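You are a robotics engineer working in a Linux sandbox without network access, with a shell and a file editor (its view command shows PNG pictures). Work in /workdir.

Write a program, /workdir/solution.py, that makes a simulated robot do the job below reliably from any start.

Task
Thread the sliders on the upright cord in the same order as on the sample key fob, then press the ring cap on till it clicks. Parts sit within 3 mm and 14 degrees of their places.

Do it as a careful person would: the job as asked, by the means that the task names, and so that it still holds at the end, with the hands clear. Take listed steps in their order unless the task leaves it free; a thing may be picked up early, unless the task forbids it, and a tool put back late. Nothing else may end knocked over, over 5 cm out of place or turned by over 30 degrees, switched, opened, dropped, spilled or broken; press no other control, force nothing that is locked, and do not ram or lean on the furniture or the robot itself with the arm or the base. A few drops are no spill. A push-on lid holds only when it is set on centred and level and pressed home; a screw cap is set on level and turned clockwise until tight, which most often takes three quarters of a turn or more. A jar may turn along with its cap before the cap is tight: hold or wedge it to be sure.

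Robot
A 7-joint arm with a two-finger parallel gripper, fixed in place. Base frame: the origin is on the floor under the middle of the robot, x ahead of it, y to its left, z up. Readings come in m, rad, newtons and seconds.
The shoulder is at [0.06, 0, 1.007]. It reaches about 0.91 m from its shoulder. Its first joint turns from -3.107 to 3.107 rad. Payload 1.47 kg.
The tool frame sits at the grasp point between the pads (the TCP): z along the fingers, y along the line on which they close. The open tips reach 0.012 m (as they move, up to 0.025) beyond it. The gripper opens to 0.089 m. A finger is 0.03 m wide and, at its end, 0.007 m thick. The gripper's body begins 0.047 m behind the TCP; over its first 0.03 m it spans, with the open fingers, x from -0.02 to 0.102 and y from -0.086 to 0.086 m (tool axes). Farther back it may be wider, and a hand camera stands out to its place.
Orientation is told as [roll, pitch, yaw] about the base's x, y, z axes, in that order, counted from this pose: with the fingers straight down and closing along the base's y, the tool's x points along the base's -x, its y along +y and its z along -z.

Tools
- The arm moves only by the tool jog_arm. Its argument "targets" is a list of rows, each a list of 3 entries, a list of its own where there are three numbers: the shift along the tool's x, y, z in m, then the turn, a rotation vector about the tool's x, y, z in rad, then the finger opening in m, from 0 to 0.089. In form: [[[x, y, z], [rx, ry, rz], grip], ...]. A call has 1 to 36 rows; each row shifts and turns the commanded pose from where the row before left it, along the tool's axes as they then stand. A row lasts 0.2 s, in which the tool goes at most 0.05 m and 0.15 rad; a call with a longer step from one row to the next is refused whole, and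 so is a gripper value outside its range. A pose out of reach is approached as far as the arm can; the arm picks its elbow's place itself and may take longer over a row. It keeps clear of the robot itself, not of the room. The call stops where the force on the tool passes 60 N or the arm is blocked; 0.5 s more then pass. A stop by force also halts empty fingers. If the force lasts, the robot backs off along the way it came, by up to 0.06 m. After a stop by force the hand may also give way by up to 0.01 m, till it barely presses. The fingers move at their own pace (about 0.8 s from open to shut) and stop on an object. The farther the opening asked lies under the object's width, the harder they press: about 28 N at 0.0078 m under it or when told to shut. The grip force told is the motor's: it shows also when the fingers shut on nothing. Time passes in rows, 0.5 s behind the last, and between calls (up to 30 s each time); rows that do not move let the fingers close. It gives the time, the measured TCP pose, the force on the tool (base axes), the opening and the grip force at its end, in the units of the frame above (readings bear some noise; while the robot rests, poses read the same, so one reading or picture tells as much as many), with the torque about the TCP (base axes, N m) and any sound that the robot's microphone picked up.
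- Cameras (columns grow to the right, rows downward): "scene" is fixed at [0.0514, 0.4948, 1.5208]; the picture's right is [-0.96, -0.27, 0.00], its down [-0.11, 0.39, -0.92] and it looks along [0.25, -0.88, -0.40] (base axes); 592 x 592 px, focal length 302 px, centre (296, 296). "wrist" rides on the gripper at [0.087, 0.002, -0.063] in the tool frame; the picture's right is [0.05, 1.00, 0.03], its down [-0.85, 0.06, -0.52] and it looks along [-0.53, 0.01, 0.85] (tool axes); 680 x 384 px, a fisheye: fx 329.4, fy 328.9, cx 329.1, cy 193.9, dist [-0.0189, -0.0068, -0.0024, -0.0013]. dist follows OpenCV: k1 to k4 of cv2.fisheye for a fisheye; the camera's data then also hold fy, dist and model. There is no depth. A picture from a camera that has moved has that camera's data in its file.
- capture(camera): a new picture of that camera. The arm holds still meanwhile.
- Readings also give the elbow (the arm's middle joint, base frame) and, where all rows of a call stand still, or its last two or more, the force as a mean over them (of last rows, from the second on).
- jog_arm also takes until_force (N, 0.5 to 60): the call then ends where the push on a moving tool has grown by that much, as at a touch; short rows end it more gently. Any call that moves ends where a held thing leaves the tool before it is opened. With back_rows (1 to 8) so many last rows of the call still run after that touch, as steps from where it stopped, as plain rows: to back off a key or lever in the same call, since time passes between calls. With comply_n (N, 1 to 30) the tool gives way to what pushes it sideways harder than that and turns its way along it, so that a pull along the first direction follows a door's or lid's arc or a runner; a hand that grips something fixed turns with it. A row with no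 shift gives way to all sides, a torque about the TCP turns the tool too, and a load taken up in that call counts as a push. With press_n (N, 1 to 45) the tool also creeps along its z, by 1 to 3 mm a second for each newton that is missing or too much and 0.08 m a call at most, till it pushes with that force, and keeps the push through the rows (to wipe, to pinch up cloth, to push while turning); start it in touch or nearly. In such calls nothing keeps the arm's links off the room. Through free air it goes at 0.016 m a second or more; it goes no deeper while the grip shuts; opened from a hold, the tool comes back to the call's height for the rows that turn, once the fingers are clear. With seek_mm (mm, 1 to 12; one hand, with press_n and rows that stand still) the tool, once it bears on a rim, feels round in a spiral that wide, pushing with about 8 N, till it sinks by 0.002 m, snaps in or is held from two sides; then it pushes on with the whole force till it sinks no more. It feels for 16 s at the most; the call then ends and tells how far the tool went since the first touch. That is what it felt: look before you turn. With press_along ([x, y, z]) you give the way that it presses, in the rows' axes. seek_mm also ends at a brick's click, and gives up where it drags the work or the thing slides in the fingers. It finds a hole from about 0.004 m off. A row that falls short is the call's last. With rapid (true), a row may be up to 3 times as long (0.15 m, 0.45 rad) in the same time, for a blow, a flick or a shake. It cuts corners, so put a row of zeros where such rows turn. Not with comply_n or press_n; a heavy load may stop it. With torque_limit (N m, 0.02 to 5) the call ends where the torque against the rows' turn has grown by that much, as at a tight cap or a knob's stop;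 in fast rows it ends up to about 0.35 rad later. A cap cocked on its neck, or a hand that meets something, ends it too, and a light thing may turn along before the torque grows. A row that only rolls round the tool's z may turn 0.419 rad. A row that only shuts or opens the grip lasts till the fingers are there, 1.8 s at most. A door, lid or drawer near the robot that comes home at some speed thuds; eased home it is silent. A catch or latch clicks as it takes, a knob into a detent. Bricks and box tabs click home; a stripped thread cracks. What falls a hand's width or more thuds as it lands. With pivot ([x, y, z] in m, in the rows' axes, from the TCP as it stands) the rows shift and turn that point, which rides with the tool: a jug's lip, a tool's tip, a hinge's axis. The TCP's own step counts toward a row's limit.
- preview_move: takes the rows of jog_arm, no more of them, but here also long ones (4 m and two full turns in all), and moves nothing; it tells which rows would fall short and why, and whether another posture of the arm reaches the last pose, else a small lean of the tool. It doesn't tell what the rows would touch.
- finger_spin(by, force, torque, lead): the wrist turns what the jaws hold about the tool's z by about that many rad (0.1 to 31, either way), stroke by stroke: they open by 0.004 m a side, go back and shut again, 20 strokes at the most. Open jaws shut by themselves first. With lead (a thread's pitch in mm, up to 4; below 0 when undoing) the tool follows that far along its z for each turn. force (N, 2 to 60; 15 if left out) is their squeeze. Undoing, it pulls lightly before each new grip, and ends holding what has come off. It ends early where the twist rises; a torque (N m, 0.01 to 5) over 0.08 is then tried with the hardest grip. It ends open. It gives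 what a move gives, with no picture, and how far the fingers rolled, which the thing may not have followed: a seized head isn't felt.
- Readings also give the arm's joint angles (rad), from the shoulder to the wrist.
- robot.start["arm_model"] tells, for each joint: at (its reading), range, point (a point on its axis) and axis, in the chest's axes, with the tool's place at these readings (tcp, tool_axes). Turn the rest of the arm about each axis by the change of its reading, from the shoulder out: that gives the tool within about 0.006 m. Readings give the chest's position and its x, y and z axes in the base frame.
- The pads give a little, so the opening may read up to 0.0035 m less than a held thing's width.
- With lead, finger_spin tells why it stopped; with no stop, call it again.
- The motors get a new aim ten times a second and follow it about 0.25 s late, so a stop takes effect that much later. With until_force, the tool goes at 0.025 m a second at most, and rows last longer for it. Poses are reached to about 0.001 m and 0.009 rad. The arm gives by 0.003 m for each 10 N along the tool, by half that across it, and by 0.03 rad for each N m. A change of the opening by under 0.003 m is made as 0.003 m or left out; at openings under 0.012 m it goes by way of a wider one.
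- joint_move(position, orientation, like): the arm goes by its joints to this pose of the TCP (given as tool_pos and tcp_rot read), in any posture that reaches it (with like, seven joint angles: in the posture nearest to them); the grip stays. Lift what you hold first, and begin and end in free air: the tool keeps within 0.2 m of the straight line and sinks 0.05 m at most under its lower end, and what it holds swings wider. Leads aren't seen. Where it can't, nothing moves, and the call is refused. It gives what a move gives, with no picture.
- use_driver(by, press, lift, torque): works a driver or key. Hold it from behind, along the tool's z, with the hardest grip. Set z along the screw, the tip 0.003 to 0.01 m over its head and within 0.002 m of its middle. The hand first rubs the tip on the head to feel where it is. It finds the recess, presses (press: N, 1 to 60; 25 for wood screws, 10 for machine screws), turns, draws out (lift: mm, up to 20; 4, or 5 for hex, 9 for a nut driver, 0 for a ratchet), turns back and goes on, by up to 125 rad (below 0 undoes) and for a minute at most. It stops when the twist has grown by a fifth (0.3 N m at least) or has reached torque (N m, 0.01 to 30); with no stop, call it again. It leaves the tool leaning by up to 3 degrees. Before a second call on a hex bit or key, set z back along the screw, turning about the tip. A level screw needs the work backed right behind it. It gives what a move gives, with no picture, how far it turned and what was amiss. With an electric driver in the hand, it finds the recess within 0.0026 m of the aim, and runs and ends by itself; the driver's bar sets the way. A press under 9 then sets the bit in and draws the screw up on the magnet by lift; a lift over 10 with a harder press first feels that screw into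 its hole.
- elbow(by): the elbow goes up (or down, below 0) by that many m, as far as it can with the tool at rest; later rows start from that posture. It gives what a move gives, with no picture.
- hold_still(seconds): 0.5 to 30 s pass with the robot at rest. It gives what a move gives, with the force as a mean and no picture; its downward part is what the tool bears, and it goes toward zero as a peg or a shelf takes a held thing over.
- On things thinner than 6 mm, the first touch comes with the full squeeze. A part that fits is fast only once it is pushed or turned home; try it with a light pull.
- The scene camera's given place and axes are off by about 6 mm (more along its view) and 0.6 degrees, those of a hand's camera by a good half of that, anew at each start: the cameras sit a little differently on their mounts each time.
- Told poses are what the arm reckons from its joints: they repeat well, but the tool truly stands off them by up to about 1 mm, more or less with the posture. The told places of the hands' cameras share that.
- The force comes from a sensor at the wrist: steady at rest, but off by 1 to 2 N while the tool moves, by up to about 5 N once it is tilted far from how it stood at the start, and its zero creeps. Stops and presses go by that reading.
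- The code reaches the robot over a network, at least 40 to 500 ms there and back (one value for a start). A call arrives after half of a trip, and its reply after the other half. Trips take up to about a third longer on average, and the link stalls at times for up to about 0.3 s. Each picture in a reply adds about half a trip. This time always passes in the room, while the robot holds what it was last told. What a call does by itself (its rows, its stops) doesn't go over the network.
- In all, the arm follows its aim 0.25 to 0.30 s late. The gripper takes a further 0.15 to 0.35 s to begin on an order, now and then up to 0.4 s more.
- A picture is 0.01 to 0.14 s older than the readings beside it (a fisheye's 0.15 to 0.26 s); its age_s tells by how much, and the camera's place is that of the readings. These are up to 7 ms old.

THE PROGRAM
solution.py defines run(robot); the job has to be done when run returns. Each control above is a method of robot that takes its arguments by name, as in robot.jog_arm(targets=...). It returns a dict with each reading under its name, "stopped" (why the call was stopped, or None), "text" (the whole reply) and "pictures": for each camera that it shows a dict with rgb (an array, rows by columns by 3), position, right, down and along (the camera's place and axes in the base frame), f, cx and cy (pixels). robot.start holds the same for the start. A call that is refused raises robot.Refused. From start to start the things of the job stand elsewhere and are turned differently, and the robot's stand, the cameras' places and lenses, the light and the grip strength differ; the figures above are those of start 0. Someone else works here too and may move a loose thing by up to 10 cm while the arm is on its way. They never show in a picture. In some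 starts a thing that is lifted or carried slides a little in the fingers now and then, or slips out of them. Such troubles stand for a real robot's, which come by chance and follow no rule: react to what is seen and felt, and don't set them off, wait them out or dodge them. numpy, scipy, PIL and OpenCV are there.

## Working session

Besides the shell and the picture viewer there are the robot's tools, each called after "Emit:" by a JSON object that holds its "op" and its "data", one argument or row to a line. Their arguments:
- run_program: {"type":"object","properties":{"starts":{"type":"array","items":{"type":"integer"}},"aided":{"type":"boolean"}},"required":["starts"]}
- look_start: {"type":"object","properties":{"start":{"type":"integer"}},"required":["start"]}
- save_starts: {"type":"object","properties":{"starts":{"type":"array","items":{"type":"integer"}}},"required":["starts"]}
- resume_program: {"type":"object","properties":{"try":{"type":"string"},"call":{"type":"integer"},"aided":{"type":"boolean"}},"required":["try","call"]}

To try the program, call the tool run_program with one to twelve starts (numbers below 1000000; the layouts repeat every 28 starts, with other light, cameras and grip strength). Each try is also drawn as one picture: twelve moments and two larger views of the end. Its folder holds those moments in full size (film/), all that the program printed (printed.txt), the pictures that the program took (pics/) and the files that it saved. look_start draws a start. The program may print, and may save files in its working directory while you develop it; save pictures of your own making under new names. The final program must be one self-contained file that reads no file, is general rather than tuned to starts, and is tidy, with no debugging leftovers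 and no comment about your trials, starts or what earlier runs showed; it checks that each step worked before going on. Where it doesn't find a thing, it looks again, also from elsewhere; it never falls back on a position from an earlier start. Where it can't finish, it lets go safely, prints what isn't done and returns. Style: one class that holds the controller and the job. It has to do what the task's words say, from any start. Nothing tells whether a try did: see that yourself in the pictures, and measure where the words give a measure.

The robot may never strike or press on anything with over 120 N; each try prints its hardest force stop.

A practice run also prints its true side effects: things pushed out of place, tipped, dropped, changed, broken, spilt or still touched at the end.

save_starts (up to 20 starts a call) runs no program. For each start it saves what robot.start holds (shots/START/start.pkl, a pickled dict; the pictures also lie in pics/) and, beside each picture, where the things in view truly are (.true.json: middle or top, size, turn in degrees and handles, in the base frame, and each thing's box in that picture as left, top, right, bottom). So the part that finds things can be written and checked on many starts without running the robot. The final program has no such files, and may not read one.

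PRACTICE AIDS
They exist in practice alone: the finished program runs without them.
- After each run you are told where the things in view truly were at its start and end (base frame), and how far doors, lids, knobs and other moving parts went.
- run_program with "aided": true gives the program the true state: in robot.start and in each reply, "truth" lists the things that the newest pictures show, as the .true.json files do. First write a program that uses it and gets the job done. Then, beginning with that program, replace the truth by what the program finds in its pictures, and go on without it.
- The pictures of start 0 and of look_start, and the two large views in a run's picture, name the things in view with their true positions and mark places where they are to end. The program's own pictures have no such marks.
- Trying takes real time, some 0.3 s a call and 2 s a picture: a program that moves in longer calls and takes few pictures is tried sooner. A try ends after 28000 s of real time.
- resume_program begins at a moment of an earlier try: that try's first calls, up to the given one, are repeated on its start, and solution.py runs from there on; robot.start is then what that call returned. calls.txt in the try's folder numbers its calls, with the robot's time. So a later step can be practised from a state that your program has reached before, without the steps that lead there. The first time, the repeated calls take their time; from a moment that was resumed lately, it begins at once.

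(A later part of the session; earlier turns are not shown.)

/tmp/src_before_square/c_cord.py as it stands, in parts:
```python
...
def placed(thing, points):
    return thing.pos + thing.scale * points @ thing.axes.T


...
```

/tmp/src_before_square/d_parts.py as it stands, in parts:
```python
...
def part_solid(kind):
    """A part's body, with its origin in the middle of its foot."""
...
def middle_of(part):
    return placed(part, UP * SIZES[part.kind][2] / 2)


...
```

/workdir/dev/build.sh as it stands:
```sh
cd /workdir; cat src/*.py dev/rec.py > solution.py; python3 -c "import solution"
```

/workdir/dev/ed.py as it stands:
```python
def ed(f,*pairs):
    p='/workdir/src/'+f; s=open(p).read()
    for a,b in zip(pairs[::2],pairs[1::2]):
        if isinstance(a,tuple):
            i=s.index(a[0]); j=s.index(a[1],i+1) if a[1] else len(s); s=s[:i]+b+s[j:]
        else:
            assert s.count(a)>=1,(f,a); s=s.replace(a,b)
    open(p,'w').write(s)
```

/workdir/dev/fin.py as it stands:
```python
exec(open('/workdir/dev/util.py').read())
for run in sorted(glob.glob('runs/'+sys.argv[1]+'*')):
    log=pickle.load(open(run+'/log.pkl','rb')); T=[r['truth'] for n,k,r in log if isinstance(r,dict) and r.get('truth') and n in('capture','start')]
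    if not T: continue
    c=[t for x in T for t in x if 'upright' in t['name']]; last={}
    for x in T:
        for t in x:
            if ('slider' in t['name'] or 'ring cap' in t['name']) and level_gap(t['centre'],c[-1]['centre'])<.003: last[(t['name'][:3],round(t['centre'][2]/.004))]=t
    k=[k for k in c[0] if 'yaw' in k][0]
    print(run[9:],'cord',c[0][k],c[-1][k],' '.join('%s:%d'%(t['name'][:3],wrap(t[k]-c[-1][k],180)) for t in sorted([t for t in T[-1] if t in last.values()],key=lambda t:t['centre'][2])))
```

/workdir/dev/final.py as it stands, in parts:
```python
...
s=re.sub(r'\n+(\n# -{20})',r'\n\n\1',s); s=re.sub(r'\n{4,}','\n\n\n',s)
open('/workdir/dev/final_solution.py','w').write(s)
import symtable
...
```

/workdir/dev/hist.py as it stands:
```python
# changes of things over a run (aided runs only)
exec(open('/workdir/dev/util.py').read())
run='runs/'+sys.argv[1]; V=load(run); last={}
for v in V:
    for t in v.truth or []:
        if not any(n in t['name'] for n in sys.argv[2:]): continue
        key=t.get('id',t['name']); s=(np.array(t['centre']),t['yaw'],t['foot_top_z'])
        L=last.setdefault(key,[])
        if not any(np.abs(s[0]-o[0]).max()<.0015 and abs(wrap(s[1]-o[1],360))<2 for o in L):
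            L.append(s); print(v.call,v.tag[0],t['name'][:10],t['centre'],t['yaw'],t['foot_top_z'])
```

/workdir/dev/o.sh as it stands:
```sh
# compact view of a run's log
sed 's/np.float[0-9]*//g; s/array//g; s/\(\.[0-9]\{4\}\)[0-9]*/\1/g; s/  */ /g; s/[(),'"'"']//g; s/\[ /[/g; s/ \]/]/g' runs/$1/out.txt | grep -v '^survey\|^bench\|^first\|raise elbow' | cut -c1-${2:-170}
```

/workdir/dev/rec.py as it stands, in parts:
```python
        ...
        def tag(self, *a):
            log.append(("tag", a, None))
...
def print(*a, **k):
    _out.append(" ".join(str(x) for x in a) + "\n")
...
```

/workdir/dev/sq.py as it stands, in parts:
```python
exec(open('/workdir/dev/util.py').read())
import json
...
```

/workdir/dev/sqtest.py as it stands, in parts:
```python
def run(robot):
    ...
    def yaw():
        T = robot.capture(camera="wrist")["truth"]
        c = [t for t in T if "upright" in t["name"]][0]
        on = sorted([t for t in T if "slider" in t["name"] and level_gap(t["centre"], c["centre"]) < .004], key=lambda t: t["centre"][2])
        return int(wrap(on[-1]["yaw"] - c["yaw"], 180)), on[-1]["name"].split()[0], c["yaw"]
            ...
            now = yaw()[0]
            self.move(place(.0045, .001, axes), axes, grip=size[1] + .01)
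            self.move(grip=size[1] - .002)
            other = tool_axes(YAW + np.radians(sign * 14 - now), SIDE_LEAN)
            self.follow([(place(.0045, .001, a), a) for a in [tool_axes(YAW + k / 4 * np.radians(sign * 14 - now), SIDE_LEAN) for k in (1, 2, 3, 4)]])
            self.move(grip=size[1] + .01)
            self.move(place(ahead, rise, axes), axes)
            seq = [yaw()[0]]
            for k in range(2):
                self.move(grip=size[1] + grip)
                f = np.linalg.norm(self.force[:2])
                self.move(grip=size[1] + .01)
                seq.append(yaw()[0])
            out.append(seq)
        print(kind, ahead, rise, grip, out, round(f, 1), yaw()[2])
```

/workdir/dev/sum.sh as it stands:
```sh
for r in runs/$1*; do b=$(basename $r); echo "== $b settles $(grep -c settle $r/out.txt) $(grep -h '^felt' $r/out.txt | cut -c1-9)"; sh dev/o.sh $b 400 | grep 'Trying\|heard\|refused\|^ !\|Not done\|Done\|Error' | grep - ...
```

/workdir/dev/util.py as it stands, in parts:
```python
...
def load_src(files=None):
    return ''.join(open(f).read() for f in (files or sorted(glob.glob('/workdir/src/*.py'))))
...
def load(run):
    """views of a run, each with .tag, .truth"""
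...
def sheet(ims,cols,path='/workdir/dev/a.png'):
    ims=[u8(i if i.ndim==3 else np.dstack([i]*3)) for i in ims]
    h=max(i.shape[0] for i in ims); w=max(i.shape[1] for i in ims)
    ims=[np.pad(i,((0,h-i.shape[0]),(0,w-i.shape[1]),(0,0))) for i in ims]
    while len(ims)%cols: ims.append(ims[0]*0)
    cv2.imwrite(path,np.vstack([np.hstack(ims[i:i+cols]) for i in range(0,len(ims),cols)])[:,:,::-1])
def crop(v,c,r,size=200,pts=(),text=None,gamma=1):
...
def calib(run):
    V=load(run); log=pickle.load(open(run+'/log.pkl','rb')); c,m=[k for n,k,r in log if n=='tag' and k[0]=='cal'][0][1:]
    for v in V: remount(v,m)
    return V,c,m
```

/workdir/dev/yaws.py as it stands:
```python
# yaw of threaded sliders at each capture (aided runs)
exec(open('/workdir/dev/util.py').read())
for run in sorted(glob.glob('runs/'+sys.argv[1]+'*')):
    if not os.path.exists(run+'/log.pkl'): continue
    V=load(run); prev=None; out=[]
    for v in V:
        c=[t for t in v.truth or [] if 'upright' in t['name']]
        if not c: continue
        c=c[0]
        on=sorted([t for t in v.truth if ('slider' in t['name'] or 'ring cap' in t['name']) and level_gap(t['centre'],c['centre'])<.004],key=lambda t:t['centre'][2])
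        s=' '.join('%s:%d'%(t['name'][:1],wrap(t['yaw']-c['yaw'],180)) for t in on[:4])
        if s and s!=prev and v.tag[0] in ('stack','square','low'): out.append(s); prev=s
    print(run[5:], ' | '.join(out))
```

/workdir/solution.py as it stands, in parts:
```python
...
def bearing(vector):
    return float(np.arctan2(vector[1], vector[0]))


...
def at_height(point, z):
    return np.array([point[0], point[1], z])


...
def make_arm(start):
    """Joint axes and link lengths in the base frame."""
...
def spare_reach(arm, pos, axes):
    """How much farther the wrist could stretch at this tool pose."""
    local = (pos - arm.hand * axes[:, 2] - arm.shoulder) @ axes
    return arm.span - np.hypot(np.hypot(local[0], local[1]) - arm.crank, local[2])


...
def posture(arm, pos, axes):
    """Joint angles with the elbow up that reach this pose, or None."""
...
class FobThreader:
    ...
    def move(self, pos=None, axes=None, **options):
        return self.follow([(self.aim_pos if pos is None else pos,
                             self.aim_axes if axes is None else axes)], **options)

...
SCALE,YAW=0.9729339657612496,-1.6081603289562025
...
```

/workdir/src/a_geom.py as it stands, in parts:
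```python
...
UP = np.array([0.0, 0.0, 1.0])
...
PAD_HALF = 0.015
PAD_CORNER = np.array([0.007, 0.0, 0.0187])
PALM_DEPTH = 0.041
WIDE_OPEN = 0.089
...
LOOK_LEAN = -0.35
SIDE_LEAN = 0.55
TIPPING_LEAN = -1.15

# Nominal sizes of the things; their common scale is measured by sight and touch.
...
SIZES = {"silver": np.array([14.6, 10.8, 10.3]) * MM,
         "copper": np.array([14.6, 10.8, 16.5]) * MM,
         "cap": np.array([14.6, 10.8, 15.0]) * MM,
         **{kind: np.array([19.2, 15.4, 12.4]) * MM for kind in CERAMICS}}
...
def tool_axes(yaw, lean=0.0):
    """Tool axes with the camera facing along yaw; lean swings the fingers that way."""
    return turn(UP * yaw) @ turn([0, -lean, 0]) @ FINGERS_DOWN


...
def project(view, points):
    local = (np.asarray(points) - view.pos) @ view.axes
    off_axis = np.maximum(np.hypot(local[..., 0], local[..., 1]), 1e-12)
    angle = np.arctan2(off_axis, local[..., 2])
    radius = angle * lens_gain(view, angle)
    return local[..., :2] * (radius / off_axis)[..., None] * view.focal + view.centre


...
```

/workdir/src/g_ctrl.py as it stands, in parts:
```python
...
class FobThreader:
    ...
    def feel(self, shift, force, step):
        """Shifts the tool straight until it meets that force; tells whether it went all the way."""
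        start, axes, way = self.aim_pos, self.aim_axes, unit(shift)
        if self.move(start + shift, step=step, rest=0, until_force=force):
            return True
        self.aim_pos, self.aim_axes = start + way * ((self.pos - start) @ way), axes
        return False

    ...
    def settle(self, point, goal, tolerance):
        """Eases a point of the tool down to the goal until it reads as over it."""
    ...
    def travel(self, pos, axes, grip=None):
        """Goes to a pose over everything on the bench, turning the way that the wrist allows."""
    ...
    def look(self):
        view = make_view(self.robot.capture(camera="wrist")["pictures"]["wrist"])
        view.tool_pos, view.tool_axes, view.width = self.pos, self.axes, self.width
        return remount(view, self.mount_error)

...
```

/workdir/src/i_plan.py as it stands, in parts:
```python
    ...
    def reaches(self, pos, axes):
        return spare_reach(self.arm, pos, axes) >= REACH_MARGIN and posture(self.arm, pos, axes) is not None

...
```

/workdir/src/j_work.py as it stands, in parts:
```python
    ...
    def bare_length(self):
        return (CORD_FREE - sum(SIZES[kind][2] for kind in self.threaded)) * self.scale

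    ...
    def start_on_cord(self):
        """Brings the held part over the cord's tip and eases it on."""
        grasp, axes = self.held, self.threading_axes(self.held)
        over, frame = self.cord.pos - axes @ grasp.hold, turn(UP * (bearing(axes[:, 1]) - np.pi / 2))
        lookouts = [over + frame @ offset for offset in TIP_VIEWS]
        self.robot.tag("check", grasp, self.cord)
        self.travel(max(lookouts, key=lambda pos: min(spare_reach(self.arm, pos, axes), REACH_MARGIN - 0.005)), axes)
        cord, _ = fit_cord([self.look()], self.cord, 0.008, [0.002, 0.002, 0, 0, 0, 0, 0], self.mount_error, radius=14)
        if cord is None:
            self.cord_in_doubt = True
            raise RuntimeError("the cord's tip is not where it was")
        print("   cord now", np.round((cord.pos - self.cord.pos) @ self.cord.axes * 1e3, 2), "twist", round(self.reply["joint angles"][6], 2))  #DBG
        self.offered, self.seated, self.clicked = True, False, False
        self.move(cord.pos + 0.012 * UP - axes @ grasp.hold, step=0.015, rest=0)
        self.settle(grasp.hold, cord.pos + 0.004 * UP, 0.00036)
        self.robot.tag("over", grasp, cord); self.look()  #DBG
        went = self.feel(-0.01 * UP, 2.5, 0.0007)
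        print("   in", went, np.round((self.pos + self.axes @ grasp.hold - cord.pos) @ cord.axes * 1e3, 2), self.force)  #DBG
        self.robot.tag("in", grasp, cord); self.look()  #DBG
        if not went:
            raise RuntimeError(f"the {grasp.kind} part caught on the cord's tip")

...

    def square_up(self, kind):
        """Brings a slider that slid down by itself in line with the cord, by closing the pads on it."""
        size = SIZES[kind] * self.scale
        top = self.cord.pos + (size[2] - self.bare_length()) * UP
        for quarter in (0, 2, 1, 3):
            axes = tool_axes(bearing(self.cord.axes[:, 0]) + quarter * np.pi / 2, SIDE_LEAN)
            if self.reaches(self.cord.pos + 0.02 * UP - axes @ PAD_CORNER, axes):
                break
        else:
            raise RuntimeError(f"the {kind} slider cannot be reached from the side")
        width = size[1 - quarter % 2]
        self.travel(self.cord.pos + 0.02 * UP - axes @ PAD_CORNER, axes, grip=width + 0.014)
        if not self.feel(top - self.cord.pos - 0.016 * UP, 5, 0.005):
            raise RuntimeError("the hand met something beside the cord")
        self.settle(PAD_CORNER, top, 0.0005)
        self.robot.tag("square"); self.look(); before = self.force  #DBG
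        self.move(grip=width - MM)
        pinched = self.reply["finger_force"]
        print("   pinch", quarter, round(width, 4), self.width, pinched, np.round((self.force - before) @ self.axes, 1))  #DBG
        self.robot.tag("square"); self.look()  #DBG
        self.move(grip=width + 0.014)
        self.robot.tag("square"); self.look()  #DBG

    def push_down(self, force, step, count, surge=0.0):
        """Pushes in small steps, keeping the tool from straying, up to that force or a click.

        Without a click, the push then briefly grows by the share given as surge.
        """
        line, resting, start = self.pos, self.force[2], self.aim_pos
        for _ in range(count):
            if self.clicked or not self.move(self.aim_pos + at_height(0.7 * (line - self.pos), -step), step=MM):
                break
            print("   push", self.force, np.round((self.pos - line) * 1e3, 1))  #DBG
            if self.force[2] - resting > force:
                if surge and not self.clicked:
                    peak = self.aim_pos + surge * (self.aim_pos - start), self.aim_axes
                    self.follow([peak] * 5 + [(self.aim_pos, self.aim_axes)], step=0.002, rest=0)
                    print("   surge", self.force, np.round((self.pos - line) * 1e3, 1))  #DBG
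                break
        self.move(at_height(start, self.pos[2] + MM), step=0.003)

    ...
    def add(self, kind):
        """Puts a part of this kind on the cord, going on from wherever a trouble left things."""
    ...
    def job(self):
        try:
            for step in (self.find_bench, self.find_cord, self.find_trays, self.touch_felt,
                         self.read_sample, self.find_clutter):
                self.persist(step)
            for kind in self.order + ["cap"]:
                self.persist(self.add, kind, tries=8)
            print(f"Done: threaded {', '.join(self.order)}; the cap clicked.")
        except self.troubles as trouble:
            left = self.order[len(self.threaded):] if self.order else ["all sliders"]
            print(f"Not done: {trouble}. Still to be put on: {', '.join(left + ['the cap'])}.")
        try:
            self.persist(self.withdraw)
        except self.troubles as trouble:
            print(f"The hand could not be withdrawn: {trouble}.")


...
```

```bash
cd /workdir && python3 - <<'EOF'
s=open('dev/sqtest.py').read()
a=s.index("            for k in range(2):"); b=s.index("            out.append(seq)")
s=s[:a]+'''            mid = self.aim_pos
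            for side in (1, -1):
                rest = self.force
                for shift in np.arange(0.0055, 0.009, 0.0005):
                    self.move(mid + side * shift * axes[:, 1], step=0.002)
                    f = -side * (self.force - rest) @ axes[:, 1]
                    if f > grip: break
                self.move(mid, step=0.002)
                seq.append("%d(%.1f,%.1f)" % (yaw()[0], shift * 1e3, f))
'''+s[b:]
s=s.replace('''print(kind, ahead, rise, grip, out, round(f, 1), yaw()[2])''','''print(kind, ahead, rise, grip, " | ".join(" ".join(map(str, q)) for q in out), yaw()[2], [t["centre"] + [t["tilt"]] for t in robot.capture(camera="wrist")["truth"] if "upright" in t["name"]])''')
open('dev/sqtest2.py','w').write(s)
exec(open('dev/util.py').read())
V,c,m=calib('runs/028_start161')
open('solution.py','w').write(load_src()+'\nSCALE,YAW=%r,%r\nVARIANTS=[(.007,.001,.6),(.007,.001,2.0),(.0055,.001,.6)]\n'%(float(c.scale),bearing(c.axes[:,0]))+s)
EOF
```

```text
(no output)
```

Emit:
{"op": "resume_program", "data": {
  "try": "028_start161",
  "call": 153,
  "aided": true
}}

```text
start 161: the program ran to its end; ended at 700 s after 292 calls; force stops 0; side effects: the hand isn't clear of fob slider0; picture: runs/031_start161/film.png
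truly, at the start (base frame, m): silver grooved slider middle [0.502, 0.132, 0.811], turned -57.0 degrees; teal ceramic slider middle [0.555, -0.309, 0.812], turned 13.0 degrees; white ceramic slider middle [0.545, 0.039, 0.812], turned 105.0 degrees; copper crystal slider middle [0.523, -0.317, 0.814], turned 95.0 degrees; red ceramic slider middle [0.559, 0.133, 0.812], turned 18.0 degrees; teal ceramic slider middle [0.506, 0.049, 0.812], turned 151.0 degrees; silver grooved slider middle [0.514, -0.287, 0.811], turned -167.0 degrees; ring cap middle [0.532, -0.344, 0.818], turned 43.0 degrees; upright leather cord middle [0.584, -0.147, 0.867], turned -92.0 degrees; findings tray middle [0.531, -0.304, 0.806], turned -105.0 degrees; blue ceramic slider middle [0.517, 0.017, 0.812], turned -85.0 degrees
truly, at the end (base frame, m): silver grooved slider middle [0.584, -0.146, 0.832], turned -93.0 degrees; teal ceramic slider middle [0.555, -0.309, 0.812], turned 13.0 degrees; red ceramic slider middle [0.559, 0.133, 0.812], turned 18.0 degrees; teal ceramic slider middle [0.584, -0.147, 0.843], turned 87.0 degrees; silver grooved slider middle [0.514, -0.287, 0.811], turned -167.0 degrees; upright leather cord middle [0.585, -0.147, 0.867], turned -92.0 degrees; blue ceramic slider middle [0.517, 0.017, 0.812], turned -85.0 degrees; findings tray middle [0.531, -0.304, 0.806], turned -105.0 degrees; polishing cloth middle [0.762, -0.187, 0.802], its own corners [[0.694, -0.126, 0.802], [0.704, -0.249, 0.803], [0.827, -0.246, 0.802], [0.817, -0.122, 0.802]], 100% lying open; glue cap middle [0.771, -0.051, 0.868], turned -104.0 degrees; glue bottle middle [0.771, -0.051, 0.84], turned -104.0 degrees; bead tray middle [0.536, 0.068, 0.807], turned -85.0 degrees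; leather bangle middle [0.784, -0.344, 0.808], turned -50.0 degrees; leather bangle middle [0.726, -0.443, 0.808], turned 4.0 degrees; plain leather cord middle [0.938, -0.191, 0.806], turned 174.0 degrees; turntable switch middle [0.827, -0.421, 0.829], slid to 0.0 (shut 0.0, open 0.023)
truly, parts that move: turntable switch slides from 0 (shut) to 23 (open) mm: 0 at the start, 0 to 0 on the way, 0 at the end
teal 0.007 0.001 0.6 15 9(7.0,1.1) 3(8.0,1.1) | -12 -8(7.5,0.7) -2(8.5,1.7) | 12 1(8.5,1.7) 0(8.5,1.6) | -12 -3(8.0,1.3) -1(8.0,0.6) -94.0 [[0.584, -0.147, 0.867, 0]]
teal 0.007 0.001 2.0 12 3(8.5,1.5) 0(8.5,1.6) | -11 -4(8.5,1.2) 0(8.5,1.2) | 12 4(8.5,1.1) 1(8.5,1.1) | -13 -4(8.5,1.3) 0(8.5,1.5) -94.0 [[0.585, -0.147, 0.867, 0]]
teal 0.0055 0.001 0.6 12 3(8.0,0.8) 0(8.0,0.9) | -13 -4(8.0,1.4) -2(8.5,1.9) | 13 2(8.0,1.0) 1(8.0,1.1) | -13 -5(7.5,0.9) -1(8.0,0.7) -92.0 [[0.585, -0.147, 0.867, 0]]
```

```bash
cd /workdir && python3 - <<'EOF'
exec(open('dev/ed.py').read())
ed('a_geom.py', "PAD_CORNER = np.array([0.007, 0.0, 0.0187])\n", "", "SIDE_LEAN = 0.55\n", "SIDE_LEAN = 0.55\nSIDE_HOLD = np.array([0.01, 0.0, 0.0293])\n")
ed('j_work.py', ("    def square_up(self, kind):", "    def push_down("), '''    def square_up(self, kind):
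        """Lines up a slider that slid down by itself: each pad in turn nudges it flat against the cord."""
        for quarter in (0, 2, 1, 3):
            axes = tool_axes(bearing(self.cord.axes[:, 0]) + quarter * np.pi / 2, SIDE_LEAN)
            over = self.cord.pos + 0.02 * UP - axes @ SIDE_HOLD
            if self.reaches(over, axes):
                break
        width = SIZES[kind][1 - quarter % 2] * self.scale
        self.travel(over, axes, grip=width + 0.012)
        if not self.feel(-(self.bare_length() + 0.016) * UP, 5, 0.005):
            self.cord_in_doubt = True
            raise RuntimeError("the hand met something beside the cord")
        self.settle(SIDE_HOLD, self.cord.pos - self.bare_length() * UP, 0.0006)
        self.robot.tag("square"); self.look(); before, mid = self.force, self.pos  #DBG
        middle = self.aim_pos
        for side in (1, -1):
            self.feel(middle + side * 0.0095 * axes[:, 1] - self.aim_pos, 4, 0.002)
            print("   nudge", np.round((self.pos - mid) @ axes * 1e3, 1), np.round((self.force - before) @ axes, 1))  #DBG
            self.robot.tag("nudge"); self.look()  #DBG
        self.move(middle, step=0.002)
        self.robot.tag("square"); self.look()  #DBG
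        self.move(grip=width - 0.004)
        felt = self.width
        print("   pinch", quarter, round(width, 4), self.width, np.round((self.pos - mid) @ axes * 1e3, 1), np.round((self.force - before) @ self.axes, 1))  #DBG
        self.move(grip=width + 0.012)
        self.robot.tag("square"); self.look()  #DBG
        if abs(felt - width) > 0.002:
            raise RuntimeError(f"the {kind} slider was not felt in its place")

''')
EOF
sh dev/build.sh
```

```text
(no output)
```

Emit:
{"op": "run_program", "data": {
  "starts": [158,161,162,163],
  "aided": true
}}

```text
start 158: the program ran to its end; ended at 832 s after 431 calls; force stops 0; side effects: none; picture: runs/032_start158/film.png
truly, at the start (base frame, m): silver grooved slider middle [0.567, -0.414, 0.813], turned 21.0 degrees; teal ceramic slider middle [0.554, -0.146, 0.814], turned 63.0 degrees; white ceramic slider middle [0.618, -0.397, 0.814], turned -138.0 degrees; copper crystal slider middle [0.547, -0.012, 0.816], turned 66.0 degrees; red ceramic slider middle [0.605, -0.029, 0.814], turned 134.0 degrees; teal ceramic slider middle [0.531, -0.036, 0.814], turned -120.0 degrees; silver grooved slider middle [0.554, -0.438, 0.813], turned 178.0 degrees; ring cap middle [0.616, -0.441, 0.82], turned 9.0 degrees; upright leather cord middle [0.615, -0.273, 0.869], turned -89.0 degrees; blue ceramic slider middle [0.516, -0.098, 0.814], turned -122.0 degrees; findings tray middle [0.602, -0.43, 0.809], turned -93.0 degrees; bead tray middle [0.563, -0.072, 0.809], turned -122.0 degrees
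truly, at the end (base frame, m): silver grooved slider middle [0.615, -0.273, 0.834], turned -91.0 degrees; teal ceramic slider middle [0.614, -0.273, 0.845], turned 91.0 degrees; white ceramic slider middle [0.615, -0.273, 0.857], turned -89.0 degrees; copper crystal slider middle [0.615, -0.273, 0.871], turned -89.0 degrees; red ceramic slider middle [0.615, -0.273, 0.885], turned 90.0 degrees; teal ceramic slider middle [0.615, -0.273, 0.897], turned -89.0 degrees; silver grooved slider middle [0.615, -0.273, 0.908], turned 89.0 degrees; ring cap middle [0.615, -0.273, 0.927], turned -89.0 degrees; upright leather cord middle [0.615, -0.273, 0.869], turned -90.0 degrees; glue cap middle [0.812, -0.187, 0.87], turned -108.0 degrees; bead tray middle [0.563, -0.072, 0.809], turned -122.0 degrees; glue bottle middle [0.812, -0.187, 0.842], turned -108.0 degrees; findings tray middle [0.602, -0.43, 0.809], turned -93.0 degrees; polishing cloth middle [0.794, -0.304, 0.804], its own corners [[0.723, -0.247, 0.804], [0.739, -0.369, 0.805], [0.862, -0.36, 0.804], [0.846, -0.237, 0.804]], 100% lying open; bronze ribbed magnetic clasp half middle [0.79, -0.093, 0.808], turned -114.0 degrees; bronze plain magnetic clasp half middle [0.794, -0.084, 0.808], turned -161.0 degrees
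truly, parts that move: turntable switch slides from 0 (shut) to 26 (open) mm: 0 at the start, 0 to 0 on the way, 0 at the end; turntable plate turns from 0 (shut) to 360 (open) degrees: -0 at the start, -0 to -0 on the way, -0 at the end; cutter handle turns from 0 (shut) to 30 (open) degrees: -0 at the start, -0 to -0 on the way, -0 at the end

start 161: the program ran to its end; ended at 749 s after 400 calls; force stops 0; side effects: none; picture: runs/032_start161/film.png
truly, at the start (base frame, m): silver grooved slider middle [0.502, 0.132, 0.811], turned -57.0 degrees; teal ceramic slider middle [0.555, -0.309, 0.812], turned 13.0 degrees; white ceramic slider middle [0.545, 0.039, 0.812], turned 105.0 degrees; copper crystal slider middle [0.523, -0.317, 0.814], turned 95.0 degrees; red ceramic slider middle [0.559, 0.133, 0.812], turned 18.0 degrees; teal ceramic slider middle [0.506, 0.049, 0.812], turned 151.0 degrees; silver grooved slider middle [0.514, -0.287, 0.811], turned -167.0 degrees; ring cap middle [0.532, -0.344, 0.818], turned 43.0 degrees; upright leather cord middle [0.584, -0.147, 0.867], turned -92.0 degrees; findings tray middle [0.531, -0.304, 0.806], turned -105.0 degrees; blue ceramic slider middle [0.517, 0.017, 0.812], turned -85.0 degrees
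truly, at the end (base frame, m): silver grooved slider middle [0.584, -0.147, 0.832], turned -95.0 degrees; teal ceramic slider middle [0.584, -0.147, 0.895], turned -96.0 degrees; white ceramic slider middle [0.584, -0.147, 0.855], turned -94.0 degrees; copper crystal slider middle [0.584, -0.148, 0.869], turned -92.0 degrees; red ceramic slider middle [0.584, -0.147, 0.883], turned -90.0 degrees; teal ceramic slider middle [0.584, -0.147, 0.843], turned 86.0 degrees; silver grooved slider middle [0.584, -0.147, 0.906], turned -95.0 degrees; ring cap middle [0.584, -0.147, 0.925], turned 87.0 degrees; upright leather cord middle [0.584, -0.147, 0.867], turned -94.0 degrees; blue ceramic slider middle [0.517, 0.017, 0.812], turned -85.0 degrees; glue cap middle [0.771, -0.051, 0.868], turned -104.0 degrees; bead tray middle [0.536, 0.068, 0.807], turned -85.0 degrees; findings tray middle [0.531, -0.304, 0.806], turned -105.0 degrees; glue bottle middle [0.771, -0.051, 0.84], turned -104.0 degrees; polishing cloth middle [0.762, -0.187, 0.802], its own corners [[0.694, -0.126, 0.802], [0.704, -0.249, 0.803], [0.827, -0.246, 0.802], [0.817, -0.122, 0.802]], 100% lying open; bronze ribbed magnetic clasp half middle [0.734, 0.012, 0.806], turned -112.0 degrees
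truly, parts that move: turntable plate turns from 0 (shut) to 360 (open) degrees: -0 at the start, -0 to -0 on the way, -0 at the end; turntable switch slides from 0 (shut) to 23 (open) mm: 0 at the start, 0 to 0 on the way, 0 at the end

start 162: the program ran to its end; ended at 718 s after 396 calls; force stops 0; side effects: none; picture: runs/032_start162/film.png
truly, at the start (base frame, m): silver grooved slider middle [0.714, 0.1, 0.819], turned -53.0 degrees; teal ceramic slider middle [0.685, -0.314, 0.82], turned 179.0 degrees; white ceramic slider middle [0.703, 0.013, 0.82], turned -165.0 degrees; copper crystal slider middle [0.661, -0.394, 0.822], turned -99.0 degrees; red ceramic slider middle [0.681, 0.063, 0.82], turned -157.0 degrees; teal ceramic slider middle [0.743, 0.07, 0.82], turned 10.0 degrees; silver grooved slider middle [0.625, -0.391, 0.819], turned 43.0 degrees; ring cap middle [0.639, -0.327, 0.827], turned 70.0 degrees
truly, at the end (base frame, m): silver grooved slider middle [0.73, -0.16, 0.842], turned -90.0 degrees; teal ceramic slider middle [0.731, -0.16, 0.91], turned 92.0 degrees; white ceramic slider middle [0.731, -0.16, 0.867], turned 90.0 degrees; copper crystal slider middle [0.73, -0.16, 0.882], turned -92.0 degrees; red ceramic slider middle [0.731, -0.16, 0.897], turned 92.0 degrees; teal ceramic slider middle [0.73, -0.161, 0.854], turned -90.0 degrees; silver grooved slider middle [0.731, -0.161, 0.921], turned 88.0 degrees; ring cap middle [0.731, -0.16, 0.942], turned 90.0 degrees; upright leather cord middle [0.731, -0.16, 0.88], turned -90.0 degrees; glue cap middle [0.88, -0.099, 0.881], turned -35.0 degrees; glue bottle middle [0.88, -0.099, 0.851], turned -35.0 degrees; blue ceramic slider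 middle [0.666, 0.027, 0.82], turned -115.0 degrees; bead tray middle [0.712, 0.061, 0.815], turned -115.0 degrees; polishing cloth middle [0.908, -0.198, 0.81], its own corners [[0.84, -0.139, 0.81], [0.851, -0.261, 0.811], [0.974, -0.256, 0.81], [0.963, -0.133, 0.81]], 100% lying open; bronze ribbed magnetic clasp half middle [0.879, 0.022, 0.815], turned -64.0 degrees; bronze plain magnetic clasp half middle [0.874, 0.032, 0.815], turned -106.0 degrees
truly, parts that move: turntable switch slides from 0 (shut) to 23 (open) mm: 0 at the start, 0 to 0 on the way, 0 at the end

start 163: the program ran to its end; ended at 660 s after 402 calls; force stops 0; side effects: none; picture: runs/032_start163/film.png
truly, at the start (base frame, m): silver grooved slider middle [0.446, -0.102, 0.8], turned -121.0 degrees; teal ceramic slider middle [0.475, -0.151, 0.801], turned 173.0 degrees; white ceramic slider middle [0.513, -0.444, 0.802], turned 113.0 degrees; copper crystal slider middle [0.44, -0.526, 0.804], turned 177.0 degrees; red ceramic slider middle [0.511, -0.223, 0.801], turned 163.0 degrees; teal ceramic slider middle [0.506, -0.103, 0.801], turned 44.0 degrees; silver grooved slider middle [0.442, -0.469, 0.801], turned -158.0 degrees; ring cap middle [0.49, -0.501, 0.808], turned 113.0 degrees; upright leather cord middle [0.539, -0.322, 0.857], turned -97.0 degrees; blue ceramic slider middle [0.46, -0.205, 0.801], turned -91.0 degrees; bead tray middle [0.487, -0.157, 0.796], turned -91.0 degrees; findings tray middle [0.485, -0.482, 0.796], turned -96.0 degrees; glue cap middle [0.714, -0.232, 0.858], turned -125.0 degrees
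truly, at the end (base frame, m): silver grooved slider middle [0.539, -0.322, 0.822], turned -99.0 degrees; teal ceramic slider middle [0.539, -0.322, 0.885], turned 81.0 degrees; white ceramic slider middle [0.539, -0.321, 0.845], turned 81.0 degrees; copper crystal slider middle [0.54, -0.322, 0.859], turned -99.0 degrees; red ceramic slider middle [0.54, -0.322, 0.873], turned 85.0 degrees; teal ceramic slider middle [0.54, -0.322, 0.833], turned 81.0 degrees; silver grooved slider middle [0.54, -0.322, 0.896], turned 81.0 degrees; ring cap middle [0.539, -0.322, 0.915], turned 84.0 degrees; upright leather cord middle [0.539, -0.322, 0.857], turned -99.0 degrees; blue ceramic slider middle [0.46, -0.205, 0.801], turned -91.0 degrees; glue cap middle [0.714, -0.232, 0.858], turned -125.0 degrees; bead tray middle [0.487, -0.157, 0.796], turned -91.0 degrees; glue bottle middle [0.714, -0.232, 0.83], turned -125.0 degrees; findings tray middle [0.486, -0.482, 0.796], turned -96.0 degrees; bronze ribbed magnetic clasp half middle [0.701, -0.175, 0.796], turned -117.0 degrees; polishing cloth middle [0.713, -0.375, 0.791], its own corners [[0.65, -0.31, 0.791], [0.65, -0.433, 0.792], [0.773, -0.439, 0.791], [0.773, -0.315, 0.791]], 100% lying open
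truly, parts that move: turntable switch slides from 0 (shut) to 25 (open) mm: 0 at the start, 0 to 0 on the way, 0 at the end
```

```bash
cd /workdir && python3 dev/yaws.py 032 | cut -c1-260; python3 dev/fin.py 032; for s in 158 161 162 163; do echo == $s; sh dev/o.sh 032_start$s 120 | grep 'nudge\|pinch\|cord now\|Trying' | sed 's/twist.*//; s/cord now/now/' | tr -d '\n' | cut -c1-900; echo; done; sh dev/sum.sh 032
```

```text
032_start158 s:-1 | s:0 | s:0 t:3 | s:-1 t:0 | s:-1 t:-1 | s:-1 t:-1 w:6 | s:-1 t:-1 w:0 | s:-1 t:0 w:0 c:-7 | s:-1 t:1 w:1 c:1
032_start161 s:-2 | s:-1 | s:-1 t:-1 | s:-1 t:0 | s:0 t:0 | s:0 t:0 w:0 | s:-1 t:-1 w:0 | s:-1 t:-1 w:0 c:2 | s:-1 t:-1 w:-1 c:2 | s:-1 t:0 w:0 c:2
032_start162 s:-3 | s:0 | s:0 t:0 | s:0 t:0 w:1 | s:0 t:0 w:1 c:-2 | s:0 t:0 w:0 c:-2
032_start163 s:-2 | s:-1 | s:0 | s:0 t:-1 | s:0 t:0 | s:-1 t:0 | s:0 t:0 w:5 | s:0 t:0 w:0 | s:0 t:0 w:0 c:0
start158 cord -89.0 -90.0 sil:-1 tea:1 whi:1 cop:1 red:0 tea:1 sil:-1 rin:1
start161 cord -92.0 -94.0 sil:-1 tea:0 whi:0 cop:2 red:4 tea:-2 sil:-1 rin:1
start162 cord -92.0 -90.0 sil:0 tea:0 whi:0 cop:-2 red:2 tea:2 sil:-2 rin:0
start163 cord -97.0 -99.0 sil:0 tea:0 whi:0 cop:0 red:4 tea:0 sil:0 rin:3
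== 158
 now [-0.03 0.01 -0.]  nudge [0.3 7.3 0.] [-0. -1.4 -0.4] nudge [-0.2 -8.2 -1.] [-0.6 2.4 0.1] pinch 0 0.0105 0.0106 [-0.1 -0.5 -0.2] [-0.2 -0. 0.2] now [0.17 -0.3 0.]  nudge [-0.7 8.4 -0.2] [-0.3 -1.8 -0.4] nudge [-0.6 -8.9 -0.9] [-0.2 1.7 0.1] pinch 0 0.015 0.0152 [-0.7 -0.3 -0.4] [-0. 0. -0.2] now [0.27 0.23 0.]  nudge [-0.6 9. -0.2] [0. -1.5 -0.4] nudge [-0.4 -9.1 -0.2] [0.5 0.4 0.] pinch 0 0.015 0.0152 [0.3 -0.1 0.2] [0.1 -0.3 0.1]Trying again: the fingers did not close on the copper part. now [-0.16 0.32 -0.]  nudge [-0. 9.4 0.1] [0.2 -0.3 0.3] nudge [-0.6 -9.3 -0.1] [-0.1 0.5 0.5] pinch 0 0.0105 0.0106 [-0.4 0.4 0.1] [-0.1 -0.1 -0.1] now [0.26 -0.07 0.]  now [0.26 0.32 0.]  now [0.12 0.23 0.]  now [0.28 -0.01 0.] 

== 161
 now [-0.02 0.14 0.]  nudge [0.7 8.7 0.5] [-0.4 -2.7 -0.9] nudge [0.1 -7.7 -0.9] [-0.3 3.2 0.2] pinch 0 0.0105 0.0105 [0.4 -0. -0.1] [0. 0.1 -0.1] now [0.1 -0.11 0.]  nudge [-0.6 8.6 0.3] [0.4 -1.6 -0.5] nudge [-0.7 -8.9 -0.6] [-0.1 1.5 -0.3] pinch 0 0.015 0.015 [-0.6 -0.5 -0.7] [0.1 -0.2 -0.] now [0.1 0.1 0.]  nudge [-0.4 9.1 0.4] [-0.2 -0.6 -0.3] nudge [-1. -9. -0.2] [0. 1.1 -0.2] pinch 0 0.015 0.015 [-0.3 0.1 0.5] [0. -0.1 0.1] now [0.33 0.26 0.]  now [0.29 -0.01 0.]  now [0.11 0.39 0.]  now [0.5 -0.13 0.]  now [0.27 0.26 0.] 

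== 162
 now [0.3 0.19 -0.]  nudge [-0.7 8. -0.3] [-0.7 -2.6 -1.1] nudge [-0.2 -8.5 -0.1] [0. 3.5 0.4] pinch 0 0.0113 0.0112 [-0.8 -0.4 0.3] [-0. -0. 0.] now [0.25 -0.5 -0.]  nudge [-0.2 9.6 -0.] [0.3 -1.4 -0.4] nudge [-0.8 -8.5 -0.2] [-0. 1.8 -0.1] pinch 0 0.0162 0.016 [0. 0. 0.] [0. -0.1 -0.] now [0.32 -0.21 -0.]  nudge [-0.2 9.3 0.2] [-0.1 -0.4 -0.1] nudge [-0.4 -9.5 0.1] [-0. 0.8 0.1] pinch 0 0.0162 0.016 [-0. -0.5 0.4] [-0. 0.1 0.2] now [0.3 -0.32 -0.]  now [0.43 -0.16 -0.]  now [0.25 -0.26 -0.]  now [0.28 0.16 -0.]  now [0.97 -0.51 -0.] 

== 163
 now [0.26 0.06 0.]  nudge [0.1 7.5 0.7] [-0.4 -3.2 -0.6] nudge [-0.2 -8.2 -1.1] [-0.2 2.5 -0.5] pinch 0 0.0105 0.0103 [-0.5 -0.4 -0.] [-0.2 -0.2 -0.1] now [-0.05 0.02 -0.]  nudge [-0.3 8.6 0.1] [-0.6 -3.2 -0.4] nudge [-0.1 -8.8 0.] [0.1 0.6 0.2] pinch 0 0.015 0.0151 [-0.1 0.6 0.2] [-0.2 0. 0.1] now [-0.01 0.17 -0.]  nudge [0.2 9.3 -0.2] [0.1 -1.7 -0.5] nudge [0.1 -9.4 -0.1] [0. 1.3 -1.1] pinch 0 0.015 0.0151 [0.3 -0.6 1.2] [0.4 -0.2 -0.1] now [-0.1 0.32 -0.]  now [0.1 0.47 -0.]  now [-0.22 -0.03 -0.]  now [-0.07 0.2 -0.]  now [-0.12 0.19 -0.] 

== 032_start158 settles 29 felt 0.6 
      1 Trying again: the fingers did not close on the copper part.
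      1  ! 821.0 None [heard: snap] [0.19 0.17 16.63] 0.0
      1 Done: threaded silver teal white copper red teal silver; the cap clicked.
== 032_start161 settles 30 felt 1.4 
      1  ! 737.4 None [heard: snap] [-0.35 -0.92 30.79] 0.0
      1 Done: threaded silver teal white copper red teal silver; the cap clicked.
== 032_start162 settles 33 felt 2.5 
      1  ! 707.3 None [heard: snap] [0.48 -0.06 13.] 0.0
      1 Done: threaded silver teal white copper red teal silver; the cap clicked.
== 032_start163 settles 34 felt -0.9
      1  ! 649.9 None [heard: snap] [-0.34 0.2 18.49] 0.0
      1 Done: threaded silver teal white copper red teal silver; the cap clicked.
```

```bash
cd /workdir && for r in 032_start158 028_start116; do sh dev/o.sh $r 130 | sed -n '/ADD copper/,/ADD red/p' | grep -v 'settle\|nudge' | head -24; echo; done; sed -n 26,115p src/d_parts.py
```

```text
ADD copper 410.0
scan 0.0002 [red 0.44 teal 0.46 blue 0.41 copper 0.45]
 sparkle -1 0.37 1.6095
 sparkle 1 0.36 0.3656
 close 0.16 copper True 0.45 teal 0.0 [0.2 -0. 0.] 0
 grasp True 1.05 lean -0.0 w 0.0105 0.0195 [0. 0. 0.033] twist 2.0
 shut 0.0 [0. -0.0006 0.0002] [-0.05 -0.02 -0.13]
Trying again: the fingers did not close on the copper part.
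ADD copper 454.3
scan 0.0001 [red 0.44 teal 0.48 blue 0.44 copper 0.4]
 sparkle -1 0.37 1.5006
 sparkle 1 0.36 0.3618
 close 0.16 copper True 0.41 teal 0.0 [0.2 -0.3 0.] 9
 grasp True 0.34 lean -0.3 w 0.0105 0.0195 [-0.0018 -0. 0.0307] twist -1.39
 shut 0.0106 [0.0009 -0.0009 0.0002] [0.14 -0.23 0.16]
 cord now [-0.16 0.32 -0.] twist 1.4
 in True [0.09 0.46 -5.31] [0.2 0.1 0.2]
 ! 511.6 stopped in row 5: the force on the tool changed by as much as was asked; the commanded pose now lies on the rows line as 
 covered copper 0.7804
 pinch 0 0.0105 0.0106 [-0.4 0.4 0.1] [-0.1 -0.1 -0.1]
ADD red 555.9

ADD copper 430.3
scan 0.0003 [red 0.43 copper 0.42 silver 0.52]
 sparkle -1 0.36 1.1847
 sparkle 1 0.36 0.4008
 close 0.16 copper True 0.43 copper 0.0 [0.3 0.1 0.] -4
 grasp True 0.84 lean -0.15 w 0.0108 0.0158 [-0.0009 -0. 0.0312] twist 0.59
 shut 0.0 [-0.0005 -0.0006 0.0007] [0.49 0.99 -0.32]
Trying again: the fingers did not close on the copper part.
ADD copper 473.5
scan 0.0003 [red 0.4 silver 0.53 copper 0.29]
 sparkle -1 0.36 1.0426
 sparkle 1 0.36 0.3814
 close 0.16 copper True 0.35 copper 0.0 [0.1 -0.1 0.] 8
 grasp True 0.54 lean -0.0 w 0.0108 0.0158 [0. 0. 0.033] twist 0.41
 shut 0.0108 [-0.0006 -0.0002 0.0007] [0.14 0.95 -0.25]
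 cord now [0.43 0.24 0.] twist -1.96
 in True [0.23 -0.06 -5.98] [0.1 1.1 -0.4]
 covered copper 0.8292
Done: threaded silver teal white copper red teal silver; the cap clicked.

def part_contours(view, part):
    """Edge points of a part, their normals, and which of them border its dark hole."""
    length, width, height = SIZES[part.kind]
    sight = unit(view.pos - part.pos) @ part.axes
    contours = [(*outline(view, part, part_solid(part.kind)), False)]
    face = height if sight[2] > 0 else 0.0
    if abs(sight[2]) > 0.3:
        if part.kind != "cap" or sight[2] < 0:
            rim = loop(*HOLE, face, count=40)
            contours.append((rim, curve_normals(view, part, rim), True))
        if part.kind not in CERAMICS and abs(sight[2]) < 0.997:
            rim = loop(length, width, abs(face - 0.3 * MM), count=48)
            near = rim[:, :2] @ sight[:2] > 0
            contours.append((rim[near], curve_normals(view, part, rim)[near], False))
    if part.kind == "cap":
        angles = np.linspace(-0.3, np.pi + 0.3, 16)
        spoke = np.c_[np.cos(angles), 0 * angles, np.sin(angles)]
        wire = (CAP_HEIGHT - RING_WIRE - RING_RADIUS) * UP + RING_RADIUS * spoke
        side = unit(np.cross(np.cross(spoke, [0, 1, 0]), sight)) * RING_WIRE
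        for edge in (wire + side, wire - side):
            normals = unit(project(view, placed(part, edge)) - project(view, placed(part, wire)))
            contours.append((edge, normals, False))
    return (np.vstack([c[0] for c in contours]), np.vstack([c[1] for c in contours]),
            np.concatenate([np.full(len(c[0]), c[2]) for c in contours]))


def edge_strength(inside, outside, hole):
    """0..1 for the colour step across an edge; a hole has to be darker than its rim."""
    step = np.sqrt(((outside - inside) ** 2).mean(-1)) / ((outside + inside).mean(-1) / 4 + 40)
    step = np.where(hole & ((outside - inside).sum(-1) < 0), 0, step)
    return step / (step + 0.35)


def spot_part(view, part, yaws, radius):
    """Tries turns about the upright and level shifts; gives the best match with its score."""
    middle = middle_of(part)
    smooth = cv2.GaussianBlur(view.rgb, (0, 0), 0.6)
    shifts = np.stack(np.meshgrid(*[np.arange(-radius, radius + 1)] * 2), -1).reshape(-1, 2)
    best = None
    for yaw in yaws:
        trial = nudged(part, middle + turn(yaw * UP) @ (part.pos - middle) - part.pos, yaw * UP)
        points, normals, hole = part_contours(view, trial)
        pixels = project(view, placed(trial, points))[:, None] + shifts
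        scores = edge_strength(colours(view, pixels - normals[:, None], smooth),
                               colours(view, pixels + normals[:, None], smooth), hole[:, None]).mean(0)
        if best is None or scores.max() > best.score:
            best, shift = trial, shifts[scores.argmax()]
            best.score = float(scores.max())
    gain = (project(view, middle + MM * np.eye(3)[:2]) - project(view, middle)).T / MM
    return nudged(best, np.r_[np.linalg.solve(gain, shift), 0])


def part_edges(view, part, search):
    """The edges found near a part's contours, and how strong each is."""
    points, normals, hole = part_contours(view, part)
    pixels = project(view, placed(part, points))
    steps = np.arange(-search, search + 0.01, 0.1)
    probes = pixels[:, None] + steps[:, None] * normals[:, None]
    smooth = cv2.GaussianBlur(view.rgb, (0, 0), 0.6)
    inside, outside = (colours(view, probes + d * normals[:, None], smooth) for d in (-0.7, 0.7))
    step = np.linalg.norm(outside - inside, axis=-1)
    peak = (step > np.roll(step, 1, 1)) & (step >= np.roll(step, -1, 1)) & (np.abs(steps) < search - 0.05)
    strength = edge_strength(inside, outside, hole[:, None]) * peak
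    best = np.argmax(strength * np.exp(-(steps / search) ** 2 / 2), axis=1)
    weights = strength[np.arange(len(best)), best] * in_picture(view, pixels, 3)
    return (points, normals, pixels + steps[best, None] * normals), weights


def fit_part(views, part, freedoms):
    """Refines a part's pose. Each row of freedoms is a likely change: shift (3) and turn (3)."""
    x = np.zeros(len(freedoms))
    apply = lambda x: nudged(part, (x @ freedoms)[:3], (x @ freedoms)[3:])

    def misses(x):
        trial = apply(x)
        return np.concatenate([edge_misses(view, trial, edges) * weights
                               for view, (edges, weights) in zip(views, found)] + [x / 3])

    for search in (3.0, 2.0, 1.5):
        found = [part_edges(view, apply(x), search) for view in views]
        x = least_squares(misses, x, loss="soft_l1", f_scale=0.2, max_nfev=8).x
    result = apply(x)
    result.scores = [float(part_edges(view, result, 1.0)[1].mean()) for view in views]
    result.score = min(result.scores)
    return result


def resting_freedoms(rise=0.0):
    return np.diag([0.002, 0.002, rise, 0, 0, 0.15])[[0, 1, 2, 5]]
```

```bash
cd /workdir && rm -f dev/a.png && python3 - <<'EOF'
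exec(open('dev/util.py').read())
ims=[]
for r in ('032_start158','028_start116'):
    V,c,m=calib('runs/'+r); row=[]
    for v in V:
        if v.tag[0] in('close','held','crystals') and v.tag[1].kind=='copper':
            part=v.tag[1]; t=[t for t in v.truth if 'copper' in t['name']]
            p=project(v,middle_of(part)); 
            row.append(crop(v,p,45,150,pts=[project(v,placed(part,part_solid('copper')))],text='%s %d/%s'%(v.tag[0][:4],np.degrees(bearing(part.axes[:,0])),t and t[0]['yaw']),gamma=.7))
    ims+=(row+[row[0]*0]*8)[:8]
sheet(ims,8)
EOF
```

```text
(no output)
```

View /workdir/dev/a.png

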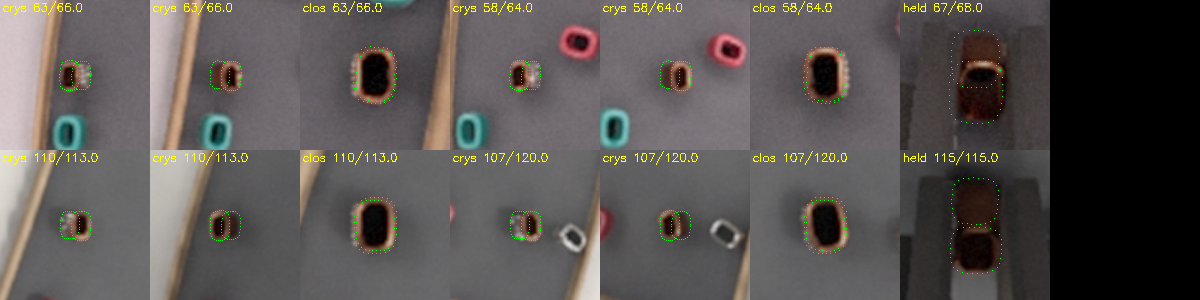

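```bash
cd /workdir && python3 dev/hist.py 032_start158 copper; python3 dev/hist.py 028_start116 copper | head -3; grep -h '511.6' runs/032_start158/out.txt | cut -c140-; python3 - <<'EOF'
exec(open('dev/util.py').read())
V,c,m=calib('runs/032_start158')
for v in V:
    if v.tag[0] in('held','over','in') and v.tag[1].kind=='copper':
        t=[t for t in v.truth if 'copper' in t['name']][0]; u=[t for t in v.truth if 'upright' in t['name']]
        print(v.call,v.tag[0],t['centre'],t['yaw'],t['tilt'],np.round((t['centre']-v.tool_pos)@v.tool_axes*1e3,1),u and (u[0]['centre'],u[0]['tilt']))
EOF
grep -c 'changed by as much' runs/0[123][0-9]*/out.txt | awk -F: '$2>2' | tr '\n' ' '
```

```text
0 start copper cry [0.547, -0.012, 0.816] 66.0 [0.808, 0.824]
236 scan copper cry [0.572, -0.029, 0.816] 64.0 [0.808, 0.824]
252 held copper cry [0.574, -0.029, 0.816] 68.0 [0.808, 0.824]
257 check copper cry [0.614, -0.238, 0.95] -90.0 [0.942, 0.959]
261 over copper cry [0.615, -0.273, 0.939] -89.0 [0.93, 0.948]
263 in copper cry [0.616, -0.273, 0.93] -89.0 [0.921, 0.939]
268 stack copper cry [0.615, -0.274, 0.871] -96.0 [0.863, 0.879]
281 nudge copper cry [0.618, -0.273, 0.872] -92.0 [0.863, 0.88]
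283 nudge copper cry [0.612, -0.273, 0.872] -88.0 [0.863, 0.88]
285 square copper cry [0.614, -0.273, 0.871] -89.0 [0.863, 0.879]
0 start copper cry [0.608, -0.472, 0.821] 113.0 [0.813, 0.829]
234 scan copper cry [0.554, -0.435, 0.821] 120.0 [0.813, 0.829]
250 held copper cry [0.555, -0.435, 0.821] 115.0 [0.813, 0.83]
long as the tool got [] [-0.1  0.3  0.2] 0.0106
252 held [0.574, -0.029, 0.816] 68.0 0 [ 2.   0.5 23.1] ([0.615, -0.273, 0.869], 0)
261 over [0.615, -0.273, 0.939] -89.0 6 [ 1.5  0.  23.1] ([0.615, -0.273, 0.869], 0)
263 in [0.616, -0.273, 0.93] -89.0 6 [ 1.5 -0.4 22.7] ([0.615, -0.273, 0.869], 0)
runs/014_start112/out.txt:5 runs/014_start118/out.txt:6 runs/014_start120/out.txt:10 runs/014_start125/out.txt:3 runs/016_start114/out.txt:3 runs/017_start113/out.txt:3 runs/017_start117/out.txt:3 runs/021_start121/out.txt:18 runs/021_start122/out.txt:23 runs/025_start115/out.txt:7 runs/026_start115/out.txt:6 runs/032_start158/out.txt:4 
```

```bash
cd /workdir && python3 - <<'EOF'
exec(open('dev/util.py').read())
seen=set()
for run in sorted(glob.glob('runs/0*')):
    s=int(run.split('start')[1])
    if s in seen or not os.path.exists(run+'/log.pkl'): continue
    log=pickle.load(open(run+'/log.pkl','rb'))
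    if 'arm_model' not in log[0][2]: continue
    c=[t for n,k,r in log if isinstance(r,dict) for t in (r.get('truth') or []) if 'upright' in t['name']]
    if not c: continue
    seen.add(s); c=c[0]; arm=make_arm(log[0][2]); tip=at_height(c['centre'],c['foot_top_z'][1]); out=[]
    for q in (0,2,1):
        axes=tool_axes(np.radians(c['yaw'])+q*np.pi/2,0.55); pos=tip+.02*UP-axes@SIDE_HOLD
        out.append('%d%s'%(1e3*spare_reach(arm,pos,axes),'Y' if posture(arm,pos,axes) is not None else '-'))
    print('%d(%d):'%(s,s%28),*out,end=' ; ')
EOF
python3 - <<'EOF'
import os; os.chdir('/workdir')
exec(open('dev/ed.py').read())
ed('j_work.py','''            if self.reaches(over, axes):
                break
        width =''','''            if self.reaches(over, axes):
                break
        else:
            print(f"The {kind} slider is out of reach from the side and stays as it came to rest.")
            return
        width =''')
EOF
sh dev/build.sh && sed -i 's/for kind in self.order + \["cap"\]:/for kind in self.order[:3]:/; s/for quarter in (0, 2, 1, 3):/for quarter in ((0, 2, 1, 3) if kind == "white" else (1, 3)):/' solution.py
```

```text
22(22): 19Y -36- 133Y ; 5(5): 110Y 44Y 219Y ; 18(18): 126Y -1- 191Y ; 25(25): 103Y 16Y 198Y ; 8(8): 14Y -33- 133Y ; 112(0): 85Y -19- 167Y ; 114(2): 63Y -58- 132Y ; 118(6): 112Y 40Y 218Y ; 123(11): 153Y 15Y 209Y ; 125(13): 93Y -4- 180Y ; 127(15): 52Y -19- 156Y ; 135(23): 168Y 40Y 234Y ; 139(27): 136Y 67Y 244Y ; 120(8): 14Y -33- 132Y ; 119(7): 41Y -14- 155Y ; 113(1): 128Y 69Y 242Y ; 115(3): 63Y -32- 151Y ; 116(4): 99Y -15- 174Y ; 117(5): 110Y 44Y 220Y ; 121(9): 114Y -4- 186Y ; 122(10): 103Y 35Y 211Y ; 124(12): 171Y 67Y 255Y ; 126(14): 162Y 79Y 261Y ; 128(16): 147Y 78Y 255Y ; 161(21): 163Y 97Y 273Y ; 158(18): 126Y -1- 191Y ; 162(22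): 19Y -36- 133Y ; 163(23): 167Y 40Y 233Y ; 
```

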